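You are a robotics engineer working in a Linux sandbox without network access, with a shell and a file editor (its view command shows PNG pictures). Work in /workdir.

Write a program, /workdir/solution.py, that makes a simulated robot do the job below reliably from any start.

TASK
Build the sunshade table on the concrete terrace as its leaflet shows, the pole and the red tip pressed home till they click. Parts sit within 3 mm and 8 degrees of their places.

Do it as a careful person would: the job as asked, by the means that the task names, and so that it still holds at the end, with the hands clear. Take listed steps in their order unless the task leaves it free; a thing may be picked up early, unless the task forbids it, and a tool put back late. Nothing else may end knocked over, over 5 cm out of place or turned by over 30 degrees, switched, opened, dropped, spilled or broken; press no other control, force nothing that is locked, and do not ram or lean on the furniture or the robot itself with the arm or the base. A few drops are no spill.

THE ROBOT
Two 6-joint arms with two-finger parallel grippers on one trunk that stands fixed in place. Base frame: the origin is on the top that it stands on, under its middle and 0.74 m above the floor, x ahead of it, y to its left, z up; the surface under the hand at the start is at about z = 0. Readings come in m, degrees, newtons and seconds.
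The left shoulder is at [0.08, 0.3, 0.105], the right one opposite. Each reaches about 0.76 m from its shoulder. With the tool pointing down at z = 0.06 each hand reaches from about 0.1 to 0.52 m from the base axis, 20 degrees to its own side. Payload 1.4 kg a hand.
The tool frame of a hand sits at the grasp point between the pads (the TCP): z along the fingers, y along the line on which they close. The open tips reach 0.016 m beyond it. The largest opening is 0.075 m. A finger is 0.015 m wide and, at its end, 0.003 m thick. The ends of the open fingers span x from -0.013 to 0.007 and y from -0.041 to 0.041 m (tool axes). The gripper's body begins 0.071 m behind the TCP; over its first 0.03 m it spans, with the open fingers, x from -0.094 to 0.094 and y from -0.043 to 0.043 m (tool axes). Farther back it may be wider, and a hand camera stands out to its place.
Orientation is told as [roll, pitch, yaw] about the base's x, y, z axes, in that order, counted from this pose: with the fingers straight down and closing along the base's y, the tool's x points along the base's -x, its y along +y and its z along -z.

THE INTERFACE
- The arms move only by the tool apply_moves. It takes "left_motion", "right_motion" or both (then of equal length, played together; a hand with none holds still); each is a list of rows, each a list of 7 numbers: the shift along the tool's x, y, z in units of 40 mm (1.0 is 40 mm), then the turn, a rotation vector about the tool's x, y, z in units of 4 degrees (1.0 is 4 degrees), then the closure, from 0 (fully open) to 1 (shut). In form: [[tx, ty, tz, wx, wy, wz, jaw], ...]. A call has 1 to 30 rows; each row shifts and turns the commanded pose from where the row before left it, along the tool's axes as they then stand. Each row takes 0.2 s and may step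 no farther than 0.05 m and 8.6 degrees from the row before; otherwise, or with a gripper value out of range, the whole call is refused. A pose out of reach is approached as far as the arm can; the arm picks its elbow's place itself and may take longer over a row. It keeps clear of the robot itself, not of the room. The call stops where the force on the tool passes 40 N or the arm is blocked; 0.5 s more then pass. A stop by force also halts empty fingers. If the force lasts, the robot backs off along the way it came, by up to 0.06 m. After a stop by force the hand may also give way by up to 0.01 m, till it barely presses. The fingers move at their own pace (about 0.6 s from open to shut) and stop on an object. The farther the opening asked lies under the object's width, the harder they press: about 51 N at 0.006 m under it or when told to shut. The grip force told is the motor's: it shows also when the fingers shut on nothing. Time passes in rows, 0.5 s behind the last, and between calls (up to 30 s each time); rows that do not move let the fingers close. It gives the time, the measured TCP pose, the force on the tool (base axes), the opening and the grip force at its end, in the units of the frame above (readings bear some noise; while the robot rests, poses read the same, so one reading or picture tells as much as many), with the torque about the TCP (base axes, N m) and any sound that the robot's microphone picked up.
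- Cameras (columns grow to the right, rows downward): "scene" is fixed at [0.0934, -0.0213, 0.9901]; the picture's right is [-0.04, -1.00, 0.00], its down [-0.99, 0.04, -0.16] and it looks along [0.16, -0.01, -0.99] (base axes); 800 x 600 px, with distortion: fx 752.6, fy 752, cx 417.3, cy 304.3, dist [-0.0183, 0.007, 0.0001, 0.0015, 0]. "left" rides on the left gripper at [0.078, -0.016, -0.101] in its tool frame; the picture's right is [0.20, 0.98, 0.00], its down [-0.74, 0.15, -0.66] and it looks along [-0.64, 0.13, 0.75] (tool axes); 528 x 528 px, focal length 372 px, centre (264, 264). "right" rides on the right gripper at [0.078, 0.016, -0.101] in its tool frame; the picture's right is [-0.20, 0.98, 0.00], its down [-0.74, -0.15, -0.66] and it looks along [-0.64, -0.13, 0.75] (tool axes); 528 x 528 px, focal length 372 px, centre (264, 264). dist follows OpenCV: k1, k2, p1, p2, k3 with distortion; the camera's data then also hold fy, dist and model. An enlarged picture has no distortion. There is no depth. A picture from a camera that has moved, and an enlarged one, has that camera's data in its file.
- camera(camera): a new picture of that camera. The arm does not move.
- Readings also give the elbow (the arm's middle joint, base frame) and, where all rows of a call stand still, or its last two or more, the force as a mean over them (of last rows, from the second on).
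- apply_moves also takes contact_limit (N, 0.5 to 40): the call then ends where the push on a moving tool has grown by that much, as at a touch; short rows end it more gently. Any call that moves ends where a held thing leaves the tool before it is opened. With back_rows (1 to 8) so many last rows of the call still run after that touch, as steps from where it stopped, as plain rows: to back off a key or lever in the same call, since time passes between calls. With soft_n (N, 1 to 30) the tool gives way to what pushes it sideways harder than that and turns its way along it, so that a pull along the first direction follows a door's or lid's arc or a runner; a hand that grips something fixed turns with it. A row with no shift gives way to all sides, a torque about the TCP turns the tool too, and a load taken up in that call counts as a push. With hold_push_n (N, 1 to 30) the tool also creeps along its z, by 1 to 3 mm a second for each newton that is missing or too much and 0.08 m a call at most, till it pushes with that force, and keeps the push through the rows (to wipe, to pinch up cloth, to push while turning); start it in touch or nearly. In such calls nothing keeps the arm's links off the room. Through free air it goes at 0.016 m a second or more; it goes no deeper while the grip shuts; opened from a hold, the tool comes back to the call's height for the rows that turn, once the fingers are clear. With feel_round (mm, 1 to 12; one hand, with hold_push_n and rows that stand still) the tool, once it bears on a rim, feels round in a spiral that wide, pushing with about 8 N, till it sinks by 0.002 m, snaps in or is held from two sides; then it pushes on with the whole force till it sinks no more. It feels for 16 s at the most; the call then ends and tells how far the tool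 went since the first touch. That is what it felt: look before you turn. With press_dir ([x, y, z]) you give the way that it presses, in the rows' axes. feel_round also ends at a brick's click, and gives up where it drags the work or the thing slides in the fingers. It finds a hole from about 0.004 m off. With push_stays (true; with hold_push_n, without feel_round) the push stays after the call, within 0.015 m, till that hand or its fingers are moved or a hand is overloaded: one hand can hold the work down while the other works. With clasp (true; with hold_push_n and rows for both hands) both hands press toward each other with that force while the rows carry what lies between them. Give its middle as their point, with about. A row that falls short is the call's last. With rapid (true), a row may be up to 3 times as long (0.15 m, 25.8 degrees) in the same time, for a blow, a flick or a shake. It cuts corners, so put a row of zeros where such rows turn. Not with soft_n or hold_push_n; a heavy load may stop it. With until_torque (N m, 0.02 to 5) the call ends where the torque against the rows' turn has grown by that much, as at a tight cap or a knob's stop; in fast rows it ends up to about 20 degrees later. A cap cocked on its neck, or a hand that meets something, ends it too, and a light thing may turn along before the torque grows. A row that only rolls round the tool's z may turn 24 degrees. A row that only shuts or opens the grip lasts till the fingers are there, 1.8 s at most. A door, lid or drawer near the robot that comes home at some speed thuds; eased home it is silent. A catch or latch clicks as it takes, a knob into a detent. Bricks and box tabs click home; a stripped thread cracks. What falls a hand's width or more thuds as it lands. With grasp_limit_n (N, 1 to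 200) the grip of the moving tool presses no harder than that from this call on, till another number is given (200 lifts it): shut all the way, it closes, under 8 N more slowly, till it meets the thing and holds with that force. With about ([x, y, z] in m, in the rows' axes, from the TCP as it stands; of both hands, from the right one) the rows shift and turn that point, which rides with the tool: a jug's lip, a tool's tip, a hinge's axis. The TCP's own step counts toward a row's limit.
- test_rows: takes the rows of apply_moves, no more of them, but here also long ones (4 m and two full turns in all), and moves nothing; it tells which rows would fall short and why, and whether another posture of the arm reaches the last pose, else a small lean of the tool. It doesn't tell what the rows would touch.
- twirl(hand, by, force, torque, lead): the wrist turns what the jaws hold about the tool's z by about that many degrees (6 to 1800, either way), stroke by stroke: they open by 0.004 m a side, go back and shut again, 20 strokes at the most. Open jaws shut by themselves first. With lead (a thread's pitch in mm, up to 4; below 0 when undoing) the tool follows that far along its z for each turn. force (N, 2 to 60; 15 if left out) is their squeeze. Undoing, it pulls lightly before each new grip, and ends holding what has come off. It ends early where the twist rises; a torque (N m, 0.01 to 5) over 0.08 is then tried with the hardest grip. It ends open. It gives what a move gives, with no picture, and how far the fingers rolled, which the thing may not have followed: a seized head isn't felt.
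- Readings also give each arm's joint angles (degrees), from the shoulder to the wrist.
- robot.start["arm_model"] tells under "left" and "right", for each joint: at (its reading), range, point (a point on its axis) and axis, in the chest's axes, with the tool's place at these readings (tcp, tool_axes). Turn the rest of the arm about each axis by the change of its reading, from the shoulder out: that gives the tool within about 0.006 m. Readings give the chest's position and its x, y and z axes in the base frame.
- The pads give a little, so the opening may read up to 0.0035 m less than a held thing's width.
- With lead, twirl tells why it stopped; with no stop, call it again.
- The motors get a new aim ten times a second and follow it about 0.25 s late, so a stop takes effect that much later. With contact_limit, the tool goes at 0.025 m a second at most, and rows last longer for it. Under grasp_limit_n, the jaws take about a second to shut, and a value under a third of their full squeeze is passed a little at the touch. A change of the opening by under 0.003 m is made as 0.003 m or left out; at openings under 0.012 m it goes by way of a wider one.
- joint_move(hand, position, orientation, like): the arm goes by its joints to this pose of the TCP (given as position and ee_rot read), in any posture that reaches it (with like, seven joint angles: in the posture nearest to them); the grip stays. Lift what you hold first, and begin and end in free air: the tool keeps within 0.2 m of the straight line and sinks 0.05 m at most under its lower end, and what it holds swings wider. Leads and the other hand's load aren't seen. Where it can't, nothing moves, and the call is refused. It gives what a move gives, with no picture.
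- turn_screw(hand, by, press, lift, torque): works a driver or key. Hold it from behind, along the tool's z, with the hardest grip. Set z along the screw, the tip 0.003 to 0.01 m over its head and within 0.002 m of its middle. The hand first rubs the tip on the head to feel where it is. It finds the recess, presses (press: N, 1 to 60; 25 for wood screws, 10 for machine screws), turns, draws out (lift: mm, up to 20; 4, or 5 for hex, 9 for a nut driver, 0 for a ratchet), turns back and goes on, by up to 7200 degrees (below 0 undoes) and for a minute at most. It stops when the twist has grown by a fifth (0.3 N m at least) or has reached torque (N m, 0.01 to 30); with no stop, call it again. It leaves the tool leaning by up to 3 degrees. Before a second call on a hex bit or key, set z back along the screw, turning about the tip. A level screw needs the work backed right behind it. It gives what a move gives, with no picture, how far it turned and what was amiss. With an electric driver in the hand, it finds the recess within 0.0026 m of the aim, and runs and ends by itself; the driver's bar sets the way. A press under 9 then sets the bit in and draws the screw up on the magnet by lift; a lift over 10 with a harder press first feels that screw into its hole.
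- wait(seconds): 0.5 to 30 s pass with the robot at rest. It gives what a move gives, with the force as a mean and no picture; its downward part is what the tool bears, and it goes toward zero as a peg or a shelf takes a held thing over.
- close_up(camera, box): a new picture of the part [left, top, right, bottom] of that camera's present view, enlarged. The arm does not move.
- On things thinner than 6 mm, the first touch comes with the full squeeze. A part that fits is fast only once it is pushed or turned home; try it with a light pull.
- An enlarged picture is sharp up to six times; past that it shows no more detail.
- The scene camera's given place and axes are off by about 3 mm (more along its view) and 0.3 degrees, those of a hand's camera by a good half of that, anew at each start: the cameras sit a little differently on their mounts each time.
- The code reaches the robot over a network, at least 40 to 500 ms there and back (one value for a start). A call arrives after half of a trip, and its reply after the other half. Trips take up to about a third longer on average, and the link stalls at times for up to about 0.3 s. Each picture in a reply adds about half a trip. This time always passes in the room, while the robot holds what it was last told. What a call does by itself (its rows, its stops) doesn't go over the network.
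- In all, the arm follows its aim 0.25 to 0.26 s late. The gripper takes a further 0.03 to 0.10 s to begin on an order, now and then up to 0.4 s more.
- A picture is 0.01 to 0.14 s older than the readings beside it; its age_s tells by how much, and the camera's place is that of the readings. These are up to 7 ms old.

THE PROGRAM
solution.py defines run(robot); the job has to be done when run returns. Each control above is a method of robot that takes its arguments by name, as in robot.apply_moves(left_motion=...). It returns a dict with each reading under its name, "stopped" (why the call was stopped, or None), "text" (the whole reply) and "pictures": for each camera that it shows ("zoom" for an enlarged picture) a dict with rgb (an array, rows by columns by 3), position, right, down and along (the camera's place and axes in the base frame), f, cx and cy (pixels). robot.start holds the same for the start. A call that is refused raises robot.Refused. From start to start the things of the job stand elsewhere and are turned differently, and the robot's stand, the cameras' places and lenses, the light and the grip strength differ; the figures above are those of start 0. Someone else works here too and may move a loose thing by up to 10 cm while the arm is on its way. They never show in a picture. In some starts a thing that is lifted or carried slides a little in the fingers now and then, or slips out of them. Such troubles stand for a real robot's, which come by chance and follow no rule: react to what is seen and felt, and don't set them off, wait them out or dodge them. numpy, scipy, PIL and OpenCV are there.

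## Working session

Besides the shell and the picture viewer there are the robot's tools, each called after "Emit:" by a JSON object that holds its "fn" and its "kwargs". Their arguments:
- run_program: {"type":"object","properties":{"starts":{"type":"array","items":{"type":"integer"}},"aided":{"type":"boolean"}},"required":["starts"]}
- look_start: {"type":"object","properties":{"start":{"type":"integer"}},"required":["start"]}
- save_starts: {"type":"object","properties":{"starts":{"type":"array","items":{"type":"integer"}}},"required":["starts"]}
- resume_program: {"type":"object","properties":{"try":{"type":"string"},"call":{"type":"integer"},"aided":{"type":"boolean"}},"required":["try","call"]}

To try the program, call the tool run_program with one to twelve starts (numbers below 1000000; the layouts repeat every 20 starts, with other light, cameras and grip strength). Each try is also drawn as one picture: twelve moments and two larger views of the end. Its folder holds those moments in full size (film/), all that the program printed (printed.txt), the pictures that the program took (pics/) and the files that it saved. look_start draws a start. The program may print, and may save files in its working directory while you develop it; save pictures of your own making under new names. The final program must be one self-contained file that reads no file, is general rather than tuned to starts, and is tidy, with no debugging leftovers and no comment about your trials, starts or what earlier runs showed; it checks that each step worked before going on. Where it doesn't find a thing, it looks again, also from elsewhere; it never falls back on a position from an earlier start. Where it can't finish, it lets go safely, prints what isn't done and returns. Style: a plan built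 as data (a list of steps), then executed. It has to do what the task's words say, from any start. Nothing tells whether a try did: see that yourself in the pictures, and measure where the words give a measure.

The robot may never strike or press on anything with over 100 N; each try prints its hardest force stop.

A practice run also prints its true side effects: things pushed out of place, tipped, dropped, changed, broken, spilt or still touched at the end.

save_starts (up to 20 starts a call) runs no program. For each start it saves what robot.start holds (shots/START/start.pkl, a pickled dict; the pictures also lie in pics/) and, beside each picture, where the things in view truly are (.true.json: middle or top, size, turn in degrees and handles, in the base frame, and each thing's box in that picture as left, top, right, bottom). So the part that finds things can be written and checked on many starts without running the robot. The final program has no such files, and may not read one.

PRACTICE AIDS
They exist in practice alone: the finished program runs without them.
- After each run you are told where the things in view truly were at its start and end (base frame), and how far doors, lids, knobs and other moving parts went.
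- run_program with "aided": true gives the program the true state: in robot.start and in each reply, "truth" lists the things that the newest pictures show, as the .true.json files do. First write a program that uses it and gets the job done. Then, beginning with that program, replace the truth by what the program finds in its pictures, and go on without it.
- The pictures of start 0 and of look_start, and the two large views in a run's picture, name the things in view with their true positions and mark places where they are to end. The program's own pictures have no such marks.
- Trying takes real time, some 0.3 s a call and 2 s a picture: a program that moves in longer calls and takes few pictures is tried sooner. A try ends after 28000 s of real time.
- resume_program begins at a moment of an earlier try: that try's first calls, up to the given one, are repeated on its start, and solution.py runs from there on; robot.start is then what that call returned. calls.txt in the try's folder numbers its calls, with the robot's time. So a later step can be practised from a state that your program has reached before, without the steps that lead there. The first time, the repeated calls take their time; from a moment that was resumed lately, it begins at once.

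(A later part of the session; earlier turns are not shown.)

```bash
cd /workdir && cat src/65_find* src/70_grasp*
```

```text
# ---------------------------------------------------------------- finding the parts

class Finder:
    """Keeps the parts' poses up to date."""

    def __init__(self, bench):
        self.bench, self.room, self.ransacked = bench, bench.room, False

    def others(self, part):
        return [thing for thing in self.room.blockers() if thing is not part]

    def loose(self):
        """The parts that lie about, the largest first."""
        parts = [part for part in self.room.parts if part.seat is None and all(a.held is not part for a in self.room.arms)]
        return sorted(parts, key=lambda part: -part.shape.radius)

    def borne_out(self, views, part, least, colour=0.25):
        """Whether enough of a part's edges show, and beyond that some more edges or its colour."""
        edges, colours, seen = support(views, part, self.room.blockers())
        log('  support', part.name, '%.2f %.2f %d' % (edges, colours, seen))  #D
        return seen > 15 and edges > least and edges + colours > least + colour

    def blots(self, view, part):
        """The pixels round which a view has most of a part's colour, leaving out what is known."""
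        likeness = view.likeness(part.shape.colours[-1][0]).copy()
        known = [t for t in self.room.things() if t is not part and t.name not in SURFACES]
        for thing in known:
            corners = view.pixels(carry(thing.pose, thing.shape.skin)).clip(-9999, 9999).astype('i4')
            cv2.fillConvexPoly(likeness, cv2.convexHull(corners), 0)
        ray = view.eye - view.on_level(view.centre, 0)
        size = part.shape.radius * view.focal / norm(ray) * np.sqrt(unit(ray)[2])
        heat, blots = cv2.GaussianBlur(likeness, (0, 0), 0.6 * size), []
        for _ in range(40):
            _, peak, _, pixel = cv2.minMaxLoc(heat)
            if peak < 0.15 or len(blots) == 4:
                break
            cv2.circle(heat, pixel, int(2 * size), 0, -1)
            point = view.on_level(np.array(pixel), 15 * MM)[None]
            if CLUTTER.distance(point)[0] < 0.15 and view.shows(point, [arm.body() for arm in self.room.arms])[0]:
                blots.append(np.array(pixel))
        return blots

    def poses_at(self, view, part, pixel):
        """A part's poses at rest that have the middle of its colour at a pixel."""
        frames = part.resting()
        centres = carry(frames, part.shape.colours[-1][1]).mean(1)
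        levels = [z + self.bench.ground(view.on_level(pixel, z + 3 * MM)) for z in centres[:, 2]]
        return pose(place=np.array([view.on_level(pixel, z) for z in levels]) - centres) @ frames

    def guesses(self, view, part):
        """The likeliest poses of a part that lies about in a whole view."""
        blockers, found = self.others(part), []
        if part.kind.holder:
            wide = lattice(3 * MM, (0.24, 0.42, 0))
            for level in 0, BOARD.high[2]:
                found += search([view], [part], shift(0.33, 0, level) @ part.resting(), wide, blockers)[:2]
        else:
            reach = 6 * MM + 0.3 * part.shape.radius
            for pixel in self.blots(view, part):
                near = lattice(reach / 6, (reach, reach, 0))
                found += search([view], [part], self.poses_at(view, part, pixel), near, blockers)[:1]
        return [frame for _, frame in sorted(found, key=lambda entry: -entry[0])[:3]]

    def refine(self, view, part, frames, reach):
        """Fits a part that lies about to a close view, starting from the best of some poses."""
        blockers = self.others(part)
        part.pose = search([view], [part], frames, lattice(1 * MM, (reach, reach, 0)), blockers)[0][1]
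        if part.kind.period > 10:
            part.pose = search([view], [part], part.rockings(), lattice(0.6 * MM, (3 * MM,) * 3), blockers)[0][1]
        fit([view], [part], part.leeway((3, 3, 1), 2), self.room.blockers())

    def examine(self, camera, part, guess, on_holder=False):
        """Takes an enlarged picture round a guess and fits the part to it; tells whether it is there."""
        part.pose = guess
        view = camera.look(part.middle, part.size + 40 * MM)
        if on_holder:
            self.refine(view, part, [guess], 2 * MM)
        else:
            pixel = view.pixels(carry(guess, part.shape.colours[-1][1]).mean(0))
            self.refine(view, part, self.poses_at(view, part, pixel), 10 * MM)
        snap('find ' + part.name, [view], [part], self.room.blockers(), (part.middle, 0.5 * part.size + 0.015))  #D
        if not self.borne_out([view], part, 0.7 if part.kind.holder else 0.5, 0.55):
            part.pose = None
        return part.pose is not None

    def seek(self, camera, view, part):
        """Looks for a part on its holder, if it has one, and then all over a whole view."""
        if part.kind.holder:
            home = self.bench.held_by_board(part.kind)
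            if view.shows(carry(home, part.shape.skin), self.others(part)).mean() < 0.4:
                return
            if self.examine(camera, part, home, on_holder=True):
                return
        for guess in self.guesses(view, part):
            if self.examine(camera, part, guess):
                return

    def sweep(self, camera):
        """Looks with one camera for the parts that are missing, and drops those that have gone."""
        view = camera.look()
        if camera is self.bench:
            self.bench.follow_terrace()
            for part in self.loose():
                if part.pose is not None:
                    edges, colours, seen = support([view], part, self.room.blockers())
                    if seen > 30 and (colours < 0.3 or edges + colours < 0.8):
                        log('gone', part.name, '%.2f %.2f %d' % (edges, colours, seen))  #D
                        part.pose = None
        for part in self.loose():
            if part.pose is None:
                self.seek(camera, view, part)
                compare(self.bench, part)  #D

    def survey(self, kind):
        """Brings all poses up to date, looking again from elsewhere for what is missing; gives the parts of a kind."""
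        bench = self.bench

        def found():
            return [part for part in self.loose() if part.kind is kind and part.pose is not None]

        def content():
            return all(part.pose is not None for part in self.loose()) or self.ransacked and found()

        for choice in range(3):
            bench.rest(choice=choice)
            self.sweep(bench)
            if content():
                return found()
        for y, x in zip(*combine((0.3, -0.3, 0.1, -0.1, 0.48, -0.48), (0.22, 0.45))):
            arm, spot = bench.arms[int(y < 0)], np.array([x, y, 0])
            bench.rest(self.room.other(arm))
            q, cameras = self.room.outlooks(arm, spot, (0.28, 0.4), 30 * MM)
            if len(q):
                self.room.travel(arm, q[unit(cameras[:, :3, 3] - spot)[:, 2].argmax()])
                self.sweep(arm)
            if content():
                break
        self.ransacked = True
        bench.rest()
        if not found():
            raise Trouble('the %s is nowhere to be seen' % kind.name)
        return found()


# ---------------------------------------------------------------- choosing grasps
# A grasp is the tool's pose in the part's frame.  A round part looks the same after a turn about its axis,
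# so a grasp stands for all its turns, and the turn is chosen anew for picking up and for putting down.

TILTS = np.arange(-180, 180, 7.5) * DEG
DROPS = np.array([60, 45, 32, 22, 14, 7, 0]) * MM
HOVER = 12 * MM
SPREADS = np.array([20, 11, 6]) * MM
Grasps = namedtuple('Grasps', 'poses cost')
Pick = namedtuple('Pick', 'cost part arm part_pose tool spread stop', defaults=(None,) * 6)


def grasps_of(kind):
    """All grasps at which only the pads meet the part."""
    hold, tilt, turns = combine(range(len(kind.holds)), TILTS, np.arange(0, kind.period, 10) * DEG)
    height, depth = np.array(kind.holds)[hold].T * MM
    poses = shift(z=height) @ spin(turns) @ pose(about(1, np.pi - tilt)) @ shift(z=-depth)
    body, gaps = Thing('part', kind.shape, np.eye(4)), []
    for grasp in poses:
        finger = FINGER + [0, grip_width(kind.shape, grasp) / 2 + 2.5 * MM, 0, 0]
        balls = np.vstack([PALM, finger, finger * [1, -1, 1, 1]])
        gaps.append(body.gap(carry(grasp, balls[:, :3])[None], balls[:, 3], NIMBLE[-len(balls):])[0])
    keep = np.array(gaps) > 5 * MM
    return Grasps(poses[keep], 0.8 * hold[keep] + (8 * MM / np.array(gaps)[keep]) ** 2)


def grip_width(shape, grasp):
    """A shape's width where the fingers meet it."""
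    return shape.width((grasp @ np.array([0, 0, 9 * MM, 1]))[..., 2].clip(2 * MM, shape.height - 2 * MM))


def leverage(arm, q):
    """The lever on the soft wrist joints of a push straight down."""
    frames = arm.frames(q)
    return norm(frames[-1][..., :2, 3] - frames[2][..., :2, 3])


class Planner:
    """Finds the hand and the grasp that bring a part from where it is to where it should be.

    whim is how much chance has a say, so that another attempt goes another way.
    """

    def __init__(self, bench):
        self.bench, self.room, self.whim = bench, bench.room, 0
        self.grasps = {part: grasps_of(part.kind) for part in self.room.parts}

    def headroom(self, part, frame, tool):
        """How far a tool has to rise to have its fingers clear of a part at a pose, and the part off the pole."""
        rise = np.maximum(carry(frame, part.shape.skin)[:, 2].max() - tool[..., 2, 3] + 28 * MM, 30 * MM)
        threaded = part.kind is not POLE and norm((frame - self.bench.terrace.pose)[:2, 3]) < 6 * MM
        return np.maximum(rise, POLE_TOP + HOVER - frame[2, 3]) if threaded else rise

    def turned(self, part, frame, grasps):
        return frame @ spin(np.arange(0, 360, part.kind.period) * DEG) @ grasps[:, None]

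    def strain(self, arm, part, frame, tools, rises, spread):
        """The cost of each tool pose at each rise over a part at a pose; infinite from where it can't be reached.

        spread is how much wider than the part the fingers have to open.  Margins shrink once it is held.
        """
        cost = np.full((len(rises), *tools.shape[:2]), np.inf)
        care = 0.4 if arm.held else 1
        live = (care * abs(tools[..., 2, 1]) < 0.2) & (tools[..., 2, 2] < 0.35)
        widths = np.round(grip_width(part.shape, inverse(frame) @ tools), 3)
        close = [thing for thing in self.room.things() if thing.name in SURFACES or thing in self.bench.built()]
        for level, rise in enumerate(rises):
            q = arm.solve(shift(z=rise) @ tools)
            live &= arm.chain.usable(q, care)
            for width in np.unique(widths[live]):
                these = live & (widths == width)
                gap = self.room.gap(arm, q[these], min(width + spread, JAW), np.zeros((0, 3)), [part], close)
                live[these] = gap > care * 5 * MM
                cost[level][these] = (10 * MM / gap.clip(1 * MM)) ** 2
            awkward = (q[..., 4] / (45 * DEG)) ** 2 + (8 * DEG / arm.chain.slack(q).clip(DEG)) ** 2
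            cost[level] = np.where(live, cost[level] + awkward, np.inf)
        return np.maximum.accumulate(cost)

    def on_table(self, arm, part, frame, grasps, spread=SPREADS[0], press=False):
        """For each grasp: the cost and the tool's pose at its best turn, with the part at rest at a pose."""
        tools = self.turned(part, frame, grasps)
        rise = self.headroom(part, frame, tools)
        cost = self.strain(arm, part, frame, tools, [rise, rise / 2, 0], spread)[-1]
        if press:
            cost += (leverage(arm, arm.solve(tools)) / (20 * MM)) ** 2
        else:
            cost += (np.arccos(np.clip(-tools[..., 2, 2], -1, 1)) / (40 * DEG)) ** 2
        return cost.min(1), tools[range(len(tools)), cost.argmin(1)]

    def on_seat(self, arm, part, step, grasps):
        """For each grasp: the cost, and the tool's pose where it lets the part go at or over its seat."""
        seat = self.bench.terrace.pose @ seat_of(step)
        tools = self.turned(part, seat, grasps)
        travel = (step.mouth - step.seat[1]) * MM
        drops = DROPS[DROPS < travel - 10 * MM] if step.on_pole and not step.press else np.zeros(1)
        rises = [self.headroom(part, seat, tools), *np.arange(travel, drops[0], -25 * MM), *drops]
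        cost = self.strain(arm, part, seat, tools, rises, 12 * MM)[-len(drops):] + drops[:, None, None] / (12 * MM)
        if step.press:
            cost += np.minimum((leverage(arm, arm.solve(tools)) / (30 * MM)) ** 2, 30)
        cost = cost.swapaxes(0, 1).reshape(len(grasps), -1)
        drop, turns = np.unravel_index(cost.argmin(1), (len(drops), tools.shape[1]))
        return cost.min(1), shift(z=drops[drop]) @ tools[range(len(tools)), turns]

    def pick(self, part, frame, afterwards, spreads=SPREADS, press=False):
        """The best way to pick a part up at a pose, given each arm's cost of what follows with each grasp."""
        grasps, best = self.grasps[part], Pick(np.inf)
        for narrow, spread in enumerate(spreads):
            for end in ends_of(part, frame) if best.cost > 4 * narrow + 2 else ():
                for arm, later in afterwards.items():
                    keep = np.isfinite(later)
                    if keep.any():
                        cost, tools = self.on_table(arm, part, end, grasps.poses[keep], spread, press)
                        cost += later[keep] + grasps.cost[keep] + 4 * narrow
                        cost += self.whim * (self.room.random.random(len(cost)) + self.room.random.random())
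                        if cost.min() < best.cost:
                            best = Pick(cost.min(), part, arm, end, tools[cost.argmin()], spread)
        return best

    def free_places(self, part, near):
        """Poses on the table or the board at which the part may be left, nearest to a point first."""
        spots = np.transpose(combine(np.arange(0.2, 0.5, 0.02), np.arange(-0.36, 0.37, 0.02), 0.0))
        room = 0.5 * part.size + 8 * MM
        rim = room * about(2, np.arange(8) * np.pi / 4)[:, :, 0]
        levels = np.array([[self.bench.ground(spot + to) for to in rim] for spot in spots])
        spots[:, 2] = levels[:, 0]
        gaps = np.min([thing.gap(spots[:, None] + 5 * MM * EZ, room) for thing in self.room.things()
                       if thing is not part and thing.name not in ('table', 'board')], 0)
        order = np.argsort(norm(spots - near) - 3 * gaps.clip(0, 40 * MM))
        chosen = []
        for i in order[((np.ptp(levels, axis=1) == 0) & (gaps > 10 * MM))[order]]:
            if all(norm(spots[i] - spot) > 0.09 for spot in chosen):
                chosen.append(spots[i])
        return pose(place=np.array(chosen).reshape(-1, 3))

    def stopovers(self, part):
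        """Poses at which a part may be laid down for a while."""
        frames = part.resting()
        frames = frames[frames[:, 2, 2] > -0.5][::1 if len(part.kind.leans) == 1 else 3]
        return [frame for place in self.free_places(part, part.middle)[:4] for frame in place @ frames]

    def drop_off(self, arm, wanted):
        """A pose for the held part at rest, the one wanted if possible, and the tool's pose there."""
        part, grasp = arm.held, inverse(arm.in_hand)[None]
        for frames in [] if wanted is None else [wanted], self.stopovers(part):
            for lift in shift(z=np.array([0, 2, 5, 12]) * MM):
                options = [self.on_table(arm, part, lift @ frame, grasp, SPREADS[1]) for frame in frames]
                cost, tools = min(options, key=lambda option: option[0][0], default=([np.inf], None))
                if np.isfinite(cost[0]):
                    return inverse(lift) @ tools[0] @ arm.in_hand, tools[0]
        raise Trouble('there is no room to put the %s down' % part.name)

    def plan(self, part, step):
        """The best pick for a step; its stop, if it has one, is a pose to lay the part down at on the way."""
        grasps = self.grasps[part].poses
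        seated = {arm: self.on_seat(arm, part, step, grasps)[0] for arm in self.room.arms}
        best = self.pick(part, part.pose, seated)
        log('plan', part.name, best.arm and best.arm.hand, '%.1f' % best.cost)  #D
        for frame in self.stopovers(part) if best.cost > 12 else ():
            onward = 4 + self.pick(part, frame, seated, SPREADS[:1]).cost
            if onward < best.cost - 1:
                first = self.pick(part, part.pose, {arm: onward + self.on_table(arm, part, frame, grasps)[0]
                                                    for arm in self.room.arms})
                if first.cost < best.cost:
                    best = first._replace(stop=frame)
                    log('  via', frame[:3, 3] / MM, frame[:3, 2], first.arm.hand, '%.1f, onward %.1f' % (first.cost, onward))  #D
            if best.cost < 12:
                break
        return best


def seat_of(step):
    return shift(0, *np.array(step.seat) * MM) @ spin(-90 * DEG)


def ends_of(part, frame):
    """A part's pose and, if both its ends are alike, the same with its ends swapped."""
    swapped = frame @ shift(z=part.shape.height) @ pose(about(1, np.pi))
    return [end for end in (frame, swapped) if end[2, 2] > -0.5] if part.kind.two_way else [frame]
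```

```bash
cd /workdir && cat src/75_sight* src/80_build*
```

```text
# ---------------------------------------------------------------- looking closely

def plane_lattice(view, step, reach):
    return lattice(step, (reach, reach, 0), view.pose[:3, :3])


class Gauge:
    """Measures parts with the hands' cameras: in the fingers, and against their seats."""

    def __init__(self, bench, finder):
        self.bench, self.room, self.finder = bench, bench.room, finder

    def before_grip(self, arm, part):
        """Fits a part that lies under the open hand; tells whether it is still about where it was."""
        view = arm.look(part.middle, part.size + 45 * MM)
        centre = pose(place=part.middle)
        swings = np.arange(-12, 13, 3) * DEG if part.pose[2, 2] < 0.7 or part.kind.period > 10 else np.zeros(1)
        self.finder.refine(view, part, centre @ spin(swings) @ inverse(centre) @ part.pose, 10 * MM)
        snap('before ' + part.name, [view], [part], self.room.blockers(), (part.middle, 0.5 * part.size + 0.015))  #D
        log('  relook', (part.middle - centre[:3, 3]) / MM)  #D
        return self.finder.borne_out([view], part, 0.45)

    def in_fingers(self, arm):
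        """Fits the held part in its hand's picture, and gives that view."""
        part = arm.held
        view, blockers = arm.look(part.middle, part.size + 50 * MM), self.finder.others(part)
        pads = arm.tool @ shift(z=9 * MM)
        before = arm.in_hand  #D
        aside = unit(np.cross(pads[:3, 1], pads[:3, 3] - view.eye))
        axes = np.c_[aside, pads[:3, 1], np.cross(aside, pads[:3, 1])]
        for swing, spans, least in (1.5, (6, 1, 0), 0.7), (4, (12, 1, 9), 0.55), (9, (18, 1, 18), 0.45):
            frames = pads @ pose(about(1, np.arange(-8, 9) * swing * DEG)) @ inverse(pads) @ arm.tool @ arm.in_hand
            part.pose = search([view], [part], frames, lattice(1 * MM, np.array(spans) * MM, axes), blockers)[0][1]
            fit([view], [part], [play([part], pads, (2, 1, 2), (1, 4, 1)), *part.leeway(0, 0)], self.room.blockers())
            snap('held ' + part.name, [view], [part], self.room.blockers(), (part.middle, 0.5 * part.size + 0.015))  #D
            if self.finder.borne_out([view], part, least):
                arm.hold(part)
                d = inverse(shift(z=9 * MM)) @ arm.in_hand @ inverse(before) @ shift(z=9 * MM)  #D
                log('  in hand', d[:3, 3] / MM, turn_of(d[:3, :3]) / DEG, 'width %.1f' % (arm.width / MM))  #D
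                return view
        part.pose = arm.tool @ arm.in_hand
        raise Trouble('the %s is not seen in the fingers' % part.name)

    def landmarks(self, step):
        """What a step's part is lined up with: the terrace, or the pole and what sits high on it."""
        if not step.on_pole:
            return [self.bench.terrace]
        return [part for part in self.bench.built() if part.seat[2, 3] + part.shape.height > POLE_TOP - 50 * MM]

    def register(self, view, marks, riders=()):
        """Shifts a view, and things that ride with its camera, till it shows landmarks in their places."""
        blockers = [thing for thing in self.room.blockers() if thing not in marks]
        if sum(len(view.outline(mark, blockers + marks)[0]) for mark in marks) < 30:
            return False
        found = search([view], marks, [marks[0].pose], plane_lattice(view, 0.6 * MM, 9 * MM), blockers)[0][1]
        for item in view, *riders:
            item.pose = marks[0].pose @ inverse(found) @ item.pose
        return True

    def outlooks(self, arm, point, subjects, partner=None):
        """Postures in which the arm's camera sees things round a point from the side: angles, bearings, merits."""
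        q, cameras = self.room.outlooks(arm, point, (0.18, 0.45), 20 * MM, partner)
        rays = cameras[:, :3, 3] - point
        rise = unit(rays)[:, 2]
        merit = np.clip(1.25 - 1.3 * abs(rise - (0.2 if point[2] > 0.1 else 0.45)), 0, 1) * (1.2 - norm(rays))
        for thing in subjects:
            marks = carry(thing.pose, thing.shape.fixed_edges[:, :3] if thing.name in SURFACES else thing.shape.skin)
            marks = marks[np.argsort(norm(marks - point))[:max(100, len(marks) // 3)]]
            marks = marks[::1 + len(marks) // 25]
            blockers = [b for b in self.room.things() if b is not thing and b.gap(point[None, None], 0, limit=1) < 0.2]
            for i in np.flatnonzero(merit > 0.3):
                hidden = [b.hides(cameras[i, :3, 3], marks) for b in blockers + [self.room.other(arm).body()]]
                merit[i] *= np.sqrt(1 - np.any(hidden, 0).mean())
        return q, heading(rays), merit * (merit > 0.3)

    def line_up(self, arm, step, path):
        """Measures the held part against its seat from two sides; path is what the arm will pass through."""
        part, helper, marks = arm.held, self.room.other(arm), self.landmarks(step)
        landmark = marks[0]
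        mouth = carry(self.bench.terrace.pose, np.array([[0, step.seat[0] * MM, POLE_TOP if step.on_pole else DECK]]))[0]
        centre, span = mouth + 15 * MM * EZ, max(2 * part.shape.radius + 40 * MM, 90 * MM if step.on_pole else 130 * MM)
        own = self.in_fingers(arm)
        views, good = [own], []
        if self.register(own, marks, [part]):
            arm.trust(own)
        q, bearings, merit = self.outlooks(helper, mouth, [part, landmark], path)
        for count in range(4):
            taken = [heading(view.eye - mouth) for view in good or views[:self.shows(own, landmark)]]
            if not merit.any():
                break
            sides = abs(np.sin(bearings[:, None] - (np.array(taken) if taken else bearings))) * (1 if taken else merit)
            best = np.argmax(merit * (0.05 + np.minimum(sides.max(1), 0.9)))
            self.room.travel(helper, q[best])
            merit = merit * np.where(abs(wrap(bearings - bearings[best])) < 8 * DEG, 0.5, 1)
            views.append(helper.look(centre, span))
            self.register(views[-1], marks)
            part.pose = search(views[-1:], [part], [part.pose], plane_lattice(views[-1], 0.6 * MM, 10 * MM),
                               self.finder.others(part))[0][1]
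            own.pose = part.pose @ inverse(arm.in_hand) @ arm.mount
            pivot = pose(place=mouth)
            plays = [play([part], part.pose, 1, 1.5), play([own, part], pivot, 3, 0.4)]
            plays += [play([view], pivot, 2, 0.3) for view in views[1:]]
            plays += [loose for mark in marks[1:] for loose in mark.leeway(0.3, 1)]
            fit(views, [part, *marks], plays, self.room.blockers())
            arm.trust(own)
            arm.hold(part)
            helper.trust(views[-1])
            good = [view for view in views if self.shows(view, landmark) and self.shows(view, part)]
            ways = np.array([heading(view.eye - mouth) for view in good])
            snap('line ' + part.name, views, [part, *marks], self.room.blockers(), (centre, span / 2))  #D
            log('  line up', (part.pose[:3, 3] - mouth) / MM, 'tilt', part.pose[:2, 2] / DEG, 'drift', (arm.drift @ pivot - pivot)[:3, 3] / MM, 'ways', ways / DEG, [[round(100 * support([v], t, self.room.blockers())[0]) for t in (part, landmark)] for v in views])  #D
            if len(good) > 1 and abs(np.sin(ways[:, None] - ways)).max() > 0.62 - 0.08 * count:
                return
        raise Trouble('the %s and its seat are not seen from two sides' % part.name)

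    def shows(self, view, thing):
        edges, _, seen = support([view], thing, self.room.blockers())
        return bool(edges > 0.45 and edges * seen > 14)

    def measure(self, arm, part, step, rises):
        """Fits a part near its present pose in one picture; gives its pose in its seat's frame, or None."""
        low = carry(part.pose, np.array([[0, 0, min(part.shape.height / 2, 30 * MM)]]))[0]
        view = arm.look(low, max(2 * part.shape.radius + 40 * MM, 130 * MM))
        marks = [self.bench.terrace, *self.bench.built()]
        self.register(view, self.landmarks(step) if low[2] > 0.09 else marks)
        swings = np.arange(-20, 20, 2.5) * DEG if part.kind.period > 10 else np.zeros(1)
        aside = unit(np.cross(view.eye - low, EZ))
        shifts = lattice(0.6 * MM, (4 * MM, 0, rises), np.c_[aside, np.cross(EZ, aside), EZ])
        part.pose = search([view], [part], part.pose @ spin(swings), shifts, self.finder.others(part))[0][1]
        fit([view], [part, *marks], [*part.leeway((0.7, 0.7, 3), 1.5), play([view], pose(place=low), 1.5, 0.3)], self.room.blockers())
        snap('measure ' + part.name, [view], [part, *marks], self.room.blockers(), (low, 0.065))  #D
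        off = inverse(self.bench.terrace.pose @ seat_of(step)) @ part.pose
        log('  measured', off[:3, 3] / MM, 'tilt', off[:2, 2] / DEG, 'turn %.1f' % (wrap(heading(off[:, 0]), part.kind.period * DEG) / DEG))  #D
        return off if self.finder.borne_out([view], part, 0.45) else None

    def inspect(self, part, step):
        """Looks at a part that was let go at its seat, from up to three sides; gives what measure gives."""
        guess, point = part.pose, carry(part.pose, np.array([[0, 0, min(part.shape.height / 2, 30 * MM)]]))[0]
        sides = [(merit, arm, q, bearing) for arm in self.room.arms
                 for q, bearing, merit in zip(*self.outlooks(arm, point, [part]))]
        for _ in range(3):
            sides = [side for side in sides if side[0] and self.room.gap(side[1], side[2][None])[0] > 18 * MM]
            if sides:
                _, arm, q, bearing = max(sides, key=lambda side: side[0] - 0.3 * norm((side[2] - side[1].q) * LEVER))
                self.room.travel(arm, q)
                off = self.measure(arm, part, step, 15 * MM)
                if off is not None:
                    return off
                part.pose, sides = guess, [side for side in sides if abs(wrap(side[3] - bearing)) > 25 * DEG]
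        return None


# ---------------------------------------------------------------- building

class Builder:
    """Carries out the steps of the plan."""

    def __init__(self, robot):
        self.bench = Bench(robot)
        self.room, self.finder, self.planner = self.bench.room, Finder(self.bench), Planner(self.bench)
        self.gauge = Gauge(self.bench, self.finder)
        self.misses, self.placed = 0, None

    def holder(self):
        return next((arm for arm in self.room.arms if arm.held), None)

    def clear_off(self, arm):
        """Rises straight up till the hand and what it holds are clear of everything."""
        tools = shift(z=np.arange(0, 170, 6) * MM) @ arm.tool
        q = arm.solve(tools)
        reachable = np.logical_and.accumulate(arm.chain.slack(q) > 1 * DEG)
        best = np.argmax(np.minimum(self.room.gap(arm, q), 12 * MM) + reachable)
        if not best:
            return
        if arm.held:
            left = arm.glide(tools[best], arm.in_hand[:3, 3], 1.2 * MM, 10 * MM, snug=True)
        else:
            left = arm.glide(tools[best], across=2.5 * MM, step=15 * MM)
        if left > 6 * MM:
            raise Trouble('the %s hand does not come free' % arm.hand)

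    def grip(self, pick):
        """Takes hold of a part, after a last look at it."""
        arm, part = pick.arm, pick.part
        part.pose = pick.part_pose
        grasp = inverse(part.pose) @ pick.tool
        width, rise = grip_width(part.shape, grasp), self.planner.headroom(part, part.pose, pick.tool)
        self.bench.rest(self.room.other(arm))
        arm.open(width + max(pick.spread, SPREADS[0]))
        self.room.travel(arm, arm.solve(shift(z=rise) @ pick.tool))
        if not self.gauge.before_grip(arm, part):
            part.pose = None
            raise Trouble('the %s is no longer where it was' % part.name)
        if pick.spread < SPREADS[0]:
            arm.open(width + pick.spread)
        goal = part.pose @ grasp
        lowest = (carry(goal, FINGER[:, :3])[:, 2] - FINGER[:, 3]).min() - self.bench.ground(part.middle)
        goal = shift(z=max(0, 0.8 * MM - lowest)) @ goal
        across = min(1.5 * MM, pick.spread / 6)
        arm.settle(shift(z=arm.tool[2, 3] - goal[2, 3]) @ goal, across=across)
        left = arm.glide(goal, across=across, step=12 * MM)
        if left > 4 * MM:
            raise Trouble('the hand does not get down to the %s' % part.name)
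        arm.shut(part.kind.squeeze)
        log('  gripped', arm.hand, 'width %.1f of %.1f' % (arm.width / MM, width / MM), 'left %.1f' % (left / MM))  #D
        if not 0.85 * width - 2.5 * MM < arm.width < width + 3 * MM:
            arm.open(width + pick.spread)
            raise Trouble('the fingers did not close on the %s' % part.name)
        part.pose = pose(place=-arm.tool[:3, 1] * (inverse(arm.tool) @ part.pose @ shift(z=grasp[2, 3]))[1, 3]) @ part.pose
        arm.hold(part)

    def let_go(self, arm, frame):
        """Opens the fingers a little and draws back; the part is then expected at a pose."""
        part = arm.held
        arm.relax()
        arm.open(arm.width + 13 * MM)
        part.pose = frame
        self.clear_off(arm)

    def lay_down(self, arm, wanted=None):
        """Puts the held part down: at the pose wanted if it can, else wherever it goes best."""
        part = arm.held
        frame, tool = self.planner.drop_off(arm, wanted)
        self.room.travel(arm, arm.solve(shift(z=30 * MM) @ tool))
        with suppress(Trouble):
            self.gauge.in_fingers(arm)
        arm.settle(shift(z=15 * MM) @ frame @ inverse(arm.in_hand))
        arm.glide(shift(z=-2 * MM) @ frame @ inverse(arm.in_hand), across=2 * MM, step=4 * MM)
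        self.let_go(arm, frame)

    def take(self, pick):
        """Picks a part up, and lays it down again if the pick is to that end."""
        if pick.arm is None:
            raise Trouble('no grasp reaches it')
        self.misses = 0
        self.grip(pick)
        self.clear_off(pick.arm)
        self.gauge.in_fingers(pick.arm)
        if pick.stop is not None:
            self.lay_down(pick.arm, pick.stop)

    def fetch(self, step):
        """Gets a step's part into a hand in such a way that it can be built in."""
        for _ in range(4):
            picks = [self.planner.plan(part, step) for part in self.finder.survey(step.kind)]
            self.take(min(picks, key=lambda pick: pick.cost))
            if self.holder():
                return
        raise Trouble('the %s does not come to lie as it should' % step.kind.name)

    def insert(self, arm, step):
        """Lines the held part up with its seat and lowers it."""
        part, helper = arm.held, self.room.other(arm)
        cost, tools = self.planner.on_seat(arm, part, step, inverse(arm.in_hand)[None])
        if not np.isfinite(cost[0]):
            raise Trouble('the %s sits badly in the fingers' % part.name)
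        frame = tools[0] @ arm.in_hand
        hover = (POLE_TOP if step.on_pole else DECK) + HOVER

        def tool_for(height):
            return shift(z=height - frame[2, 3]) @ frame @ inverse(arm.in_hand)

        self.bench.rest(helper)
        self.room.travel(arm, arm.solve(tool_for(hover)))
        arm.settle(tool_for(hover), arm.in_hand[:3, 3])
        heights = hover + 25 * MM, hover, (hover + frame[2, 3]) / 2, frame[2, 3]
        self.gauge.line_up(arm, step, [arm.solve(tool_for(height)) for height in heights])
        entry = (arm.in_hand @ shift(z=hover - HOVER - step.mouth * MM))[:3, 3]
        arm.settle(tool_for(hover), entry, 1 * MM, 0.7 * DEG)
        arm.glide(tool_for(step.mouth * MM + 5 * MM), entry, 1 * MM, 5 * MM)
        left = arm.glide(tool_for(max(step.mouth * MM - 7 * MM, frame[2, 3])), entry, 0.6 * MM, 2 * MM, snug=True)
        off = self.gauge.measure(helper, part, step, 10 * MM)
        part.pose = arm.tool @ arm.in_hand
        log('  entered, left %.1f' % (left / MM))  #D
        depth = 7 * MM - left if off is None else (step.mouth - step.seat[1]) * MM - off[2, 3]
        if depth < 2.5 * MM or off is not None and norm(off[:2, 3]) > 2.5 * MM:
            raise Trouble('the %s has not found its way in' % part.name)
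        line = shift(*-arm.miss(tool_for(frame[2, 3]), entry)[0][:2])
        left = arm.glide(line @ tool_for(frame[2, 3]), entry, 0.8 * MM, 6 * MM, snug=not step.press)
        log('  lowered, left %.1f' % (left / MM), 'drop %.0f' % (frame[2, 3] / MM - step.seat[1]), 'lever %.0f' % (leverage(arm, arm.q) / MM))  #D
        if step.press and leverage(arm, arm.q) < 90 * MM:
            self.press(arm)
        self.placed = part
        self.let_go(arm, shift(z=step.seat[1] * MM - frame[2, 3]) @ frame)

    def press(self, arm):
        arm.shut(200)
        arm.held.clicked = arm.press(arm.in_hand[:3, 3], 39)

    def press_from_above(self, part, step):
        """Takes a part that stands loose in its seat with the hand that can push best, and presses it."""
        self.bench.rest()
        anyhow = {arm: np.zeros(len(self.planner.grasps[part].poses)) for arm in self.room.arms}
        pick = self.planner.pick(part, part.pose, anyhow, press=True)
        if pick.arm is None:
            raise Trouble('no hand reaches the %s from above' % part.name)
        self.grip(pick)
        log('  lever %.0f' % (leverage(pick.arm, pick.arm.q) / MM))  #D
        self.press(pick.arm)
        self.let_go(pick.arm, self.bench.terrace.pose @ seat_of(step))

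    def check(self, part, step):
        """Sees to it that a part let go at its seat sits there, pressed home if need be; then it counts as built."""
        off = np.eye(4) if part.clicked else self.gauge.inspect(part, step)
        if off is None:
            expected, part.pose = part.pose, None
            try:
                self.finder.survey(part.kind)
            finally:
                self.placed, part.pose = (part, expected) if part.pose is None else (None, part.pose)
            raise Trouble('the %s is not seen at its seat' % part.name)
        if step.press and not part.clicked and upright(off):
            self.press_from_above(part, step)
            if not part.clicked:
                raise Trouble('the %s has not clicked' % part.name)
        self.placed = None
        if not part.clicked and not seated(off, part.kind):
            self.take(self.planner.plan(part, step))
            raise Trouble('the %s did not sit as it should' % part.name)
        true_seat(part)  #D
        part.seat = seat_of(step) @ spin(heading(off[:, 0]))
        part.pose = self.bench.terrace.pose @ part.seat

    def attempt(self, step):
        """Carries a step on from where it stands; after two misses with one grasp, the part is taken anew."""
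        arm = self.holder()
        if arm and self.misses > 1:
            self.lay_down(arm)
        elif arm:
            self.bench.rest()
            self.bench.follow_terrace()
        if not self.holder() and not self.placed:
            self.fetch(step)
        if self.holder():
            self.misses += 1
            self.insert(self.holder(), step)
        self.check(self.placed, step)

    def recover(self):
        """Gets both hands into free air after a trouble; what can't be lifted, or is at its seat, is let go."""
        for arm in self.room.arms:
            with suppress(Trouble):
                arm.send([arm.aim] * 3)
                if arm.held and arm.width < 0.5 * grip_width(arm.held.shape, inverse(arm.in_hand)):
                    arm.held.pose = None
                    arm.open(20 * MM)
                if arm.held and arm.clicked:
                    arm.held.clicked, self.placed = True, arm.held
                if not arm.held or arm.held is not self.placed:
                    self.clear_off(arm)
                    continue
            with suppress(Trouble):
                if arm.held:
                    self.placed = arm.held if norm((arm.held.pose - self.bench.terrace.pose)[:2, 3]) < 0.06 else None
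                    self.let_go(arm, arm.held.pose)
                else:
                    arm.open(arm.width + 8 * MM)
                    self.clear_off(arm)

    def achieve(self, step):
        """Carries out a step, with several attempts; tells whether it is done."""
        for count in range(8):
            self.planner.whim = count
            try:
                log('=====', step.name)  #D
                self.attempt(step)
                return True
            except Trouble as trouble:
                print('%s: %s' % (step.name, trouble))
                log('TROUBLE', trouble)  #D
                self.recover()
        return False

    def finish(self):
        """Puts down what a hand still holds, and takes both hands away from the work."""
        arm = self.holder()
        with suppress(Trouble):
            if arm:
                self.lay_down(arm)
        with suppress(Trouble):
            self.bench.rest()


def upright(off):
    """Whether a pose in a seat's frame stands on the seat's axis."""
    return norm(off[:2, 3]) < 2.5 * MM and norm(off[:2, 2]) < 6 * DEG


def seated(off, kind):
    turned = wrap(heading(off[:, 0]), kind.period * DEG) if kind.period > 10 else 0
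    return upright(off) and abs(off[2, 3]) < 2.5 * MM and abs(turned) < 5.5 * DEG


def run(robot):
    builder, steps = Builder(robot), list(PLAN)
    try:
        builder.bench.prepare()
        while steps and builder.achieve(steps[0]):
            steps.pop(0)
        builder.finish()
    except Trouble as trouble:
        print(trouble)
    print('Not done: ' + '; '.join(step.name for step in steps) if steps else 'The sunshade table is built.')
```

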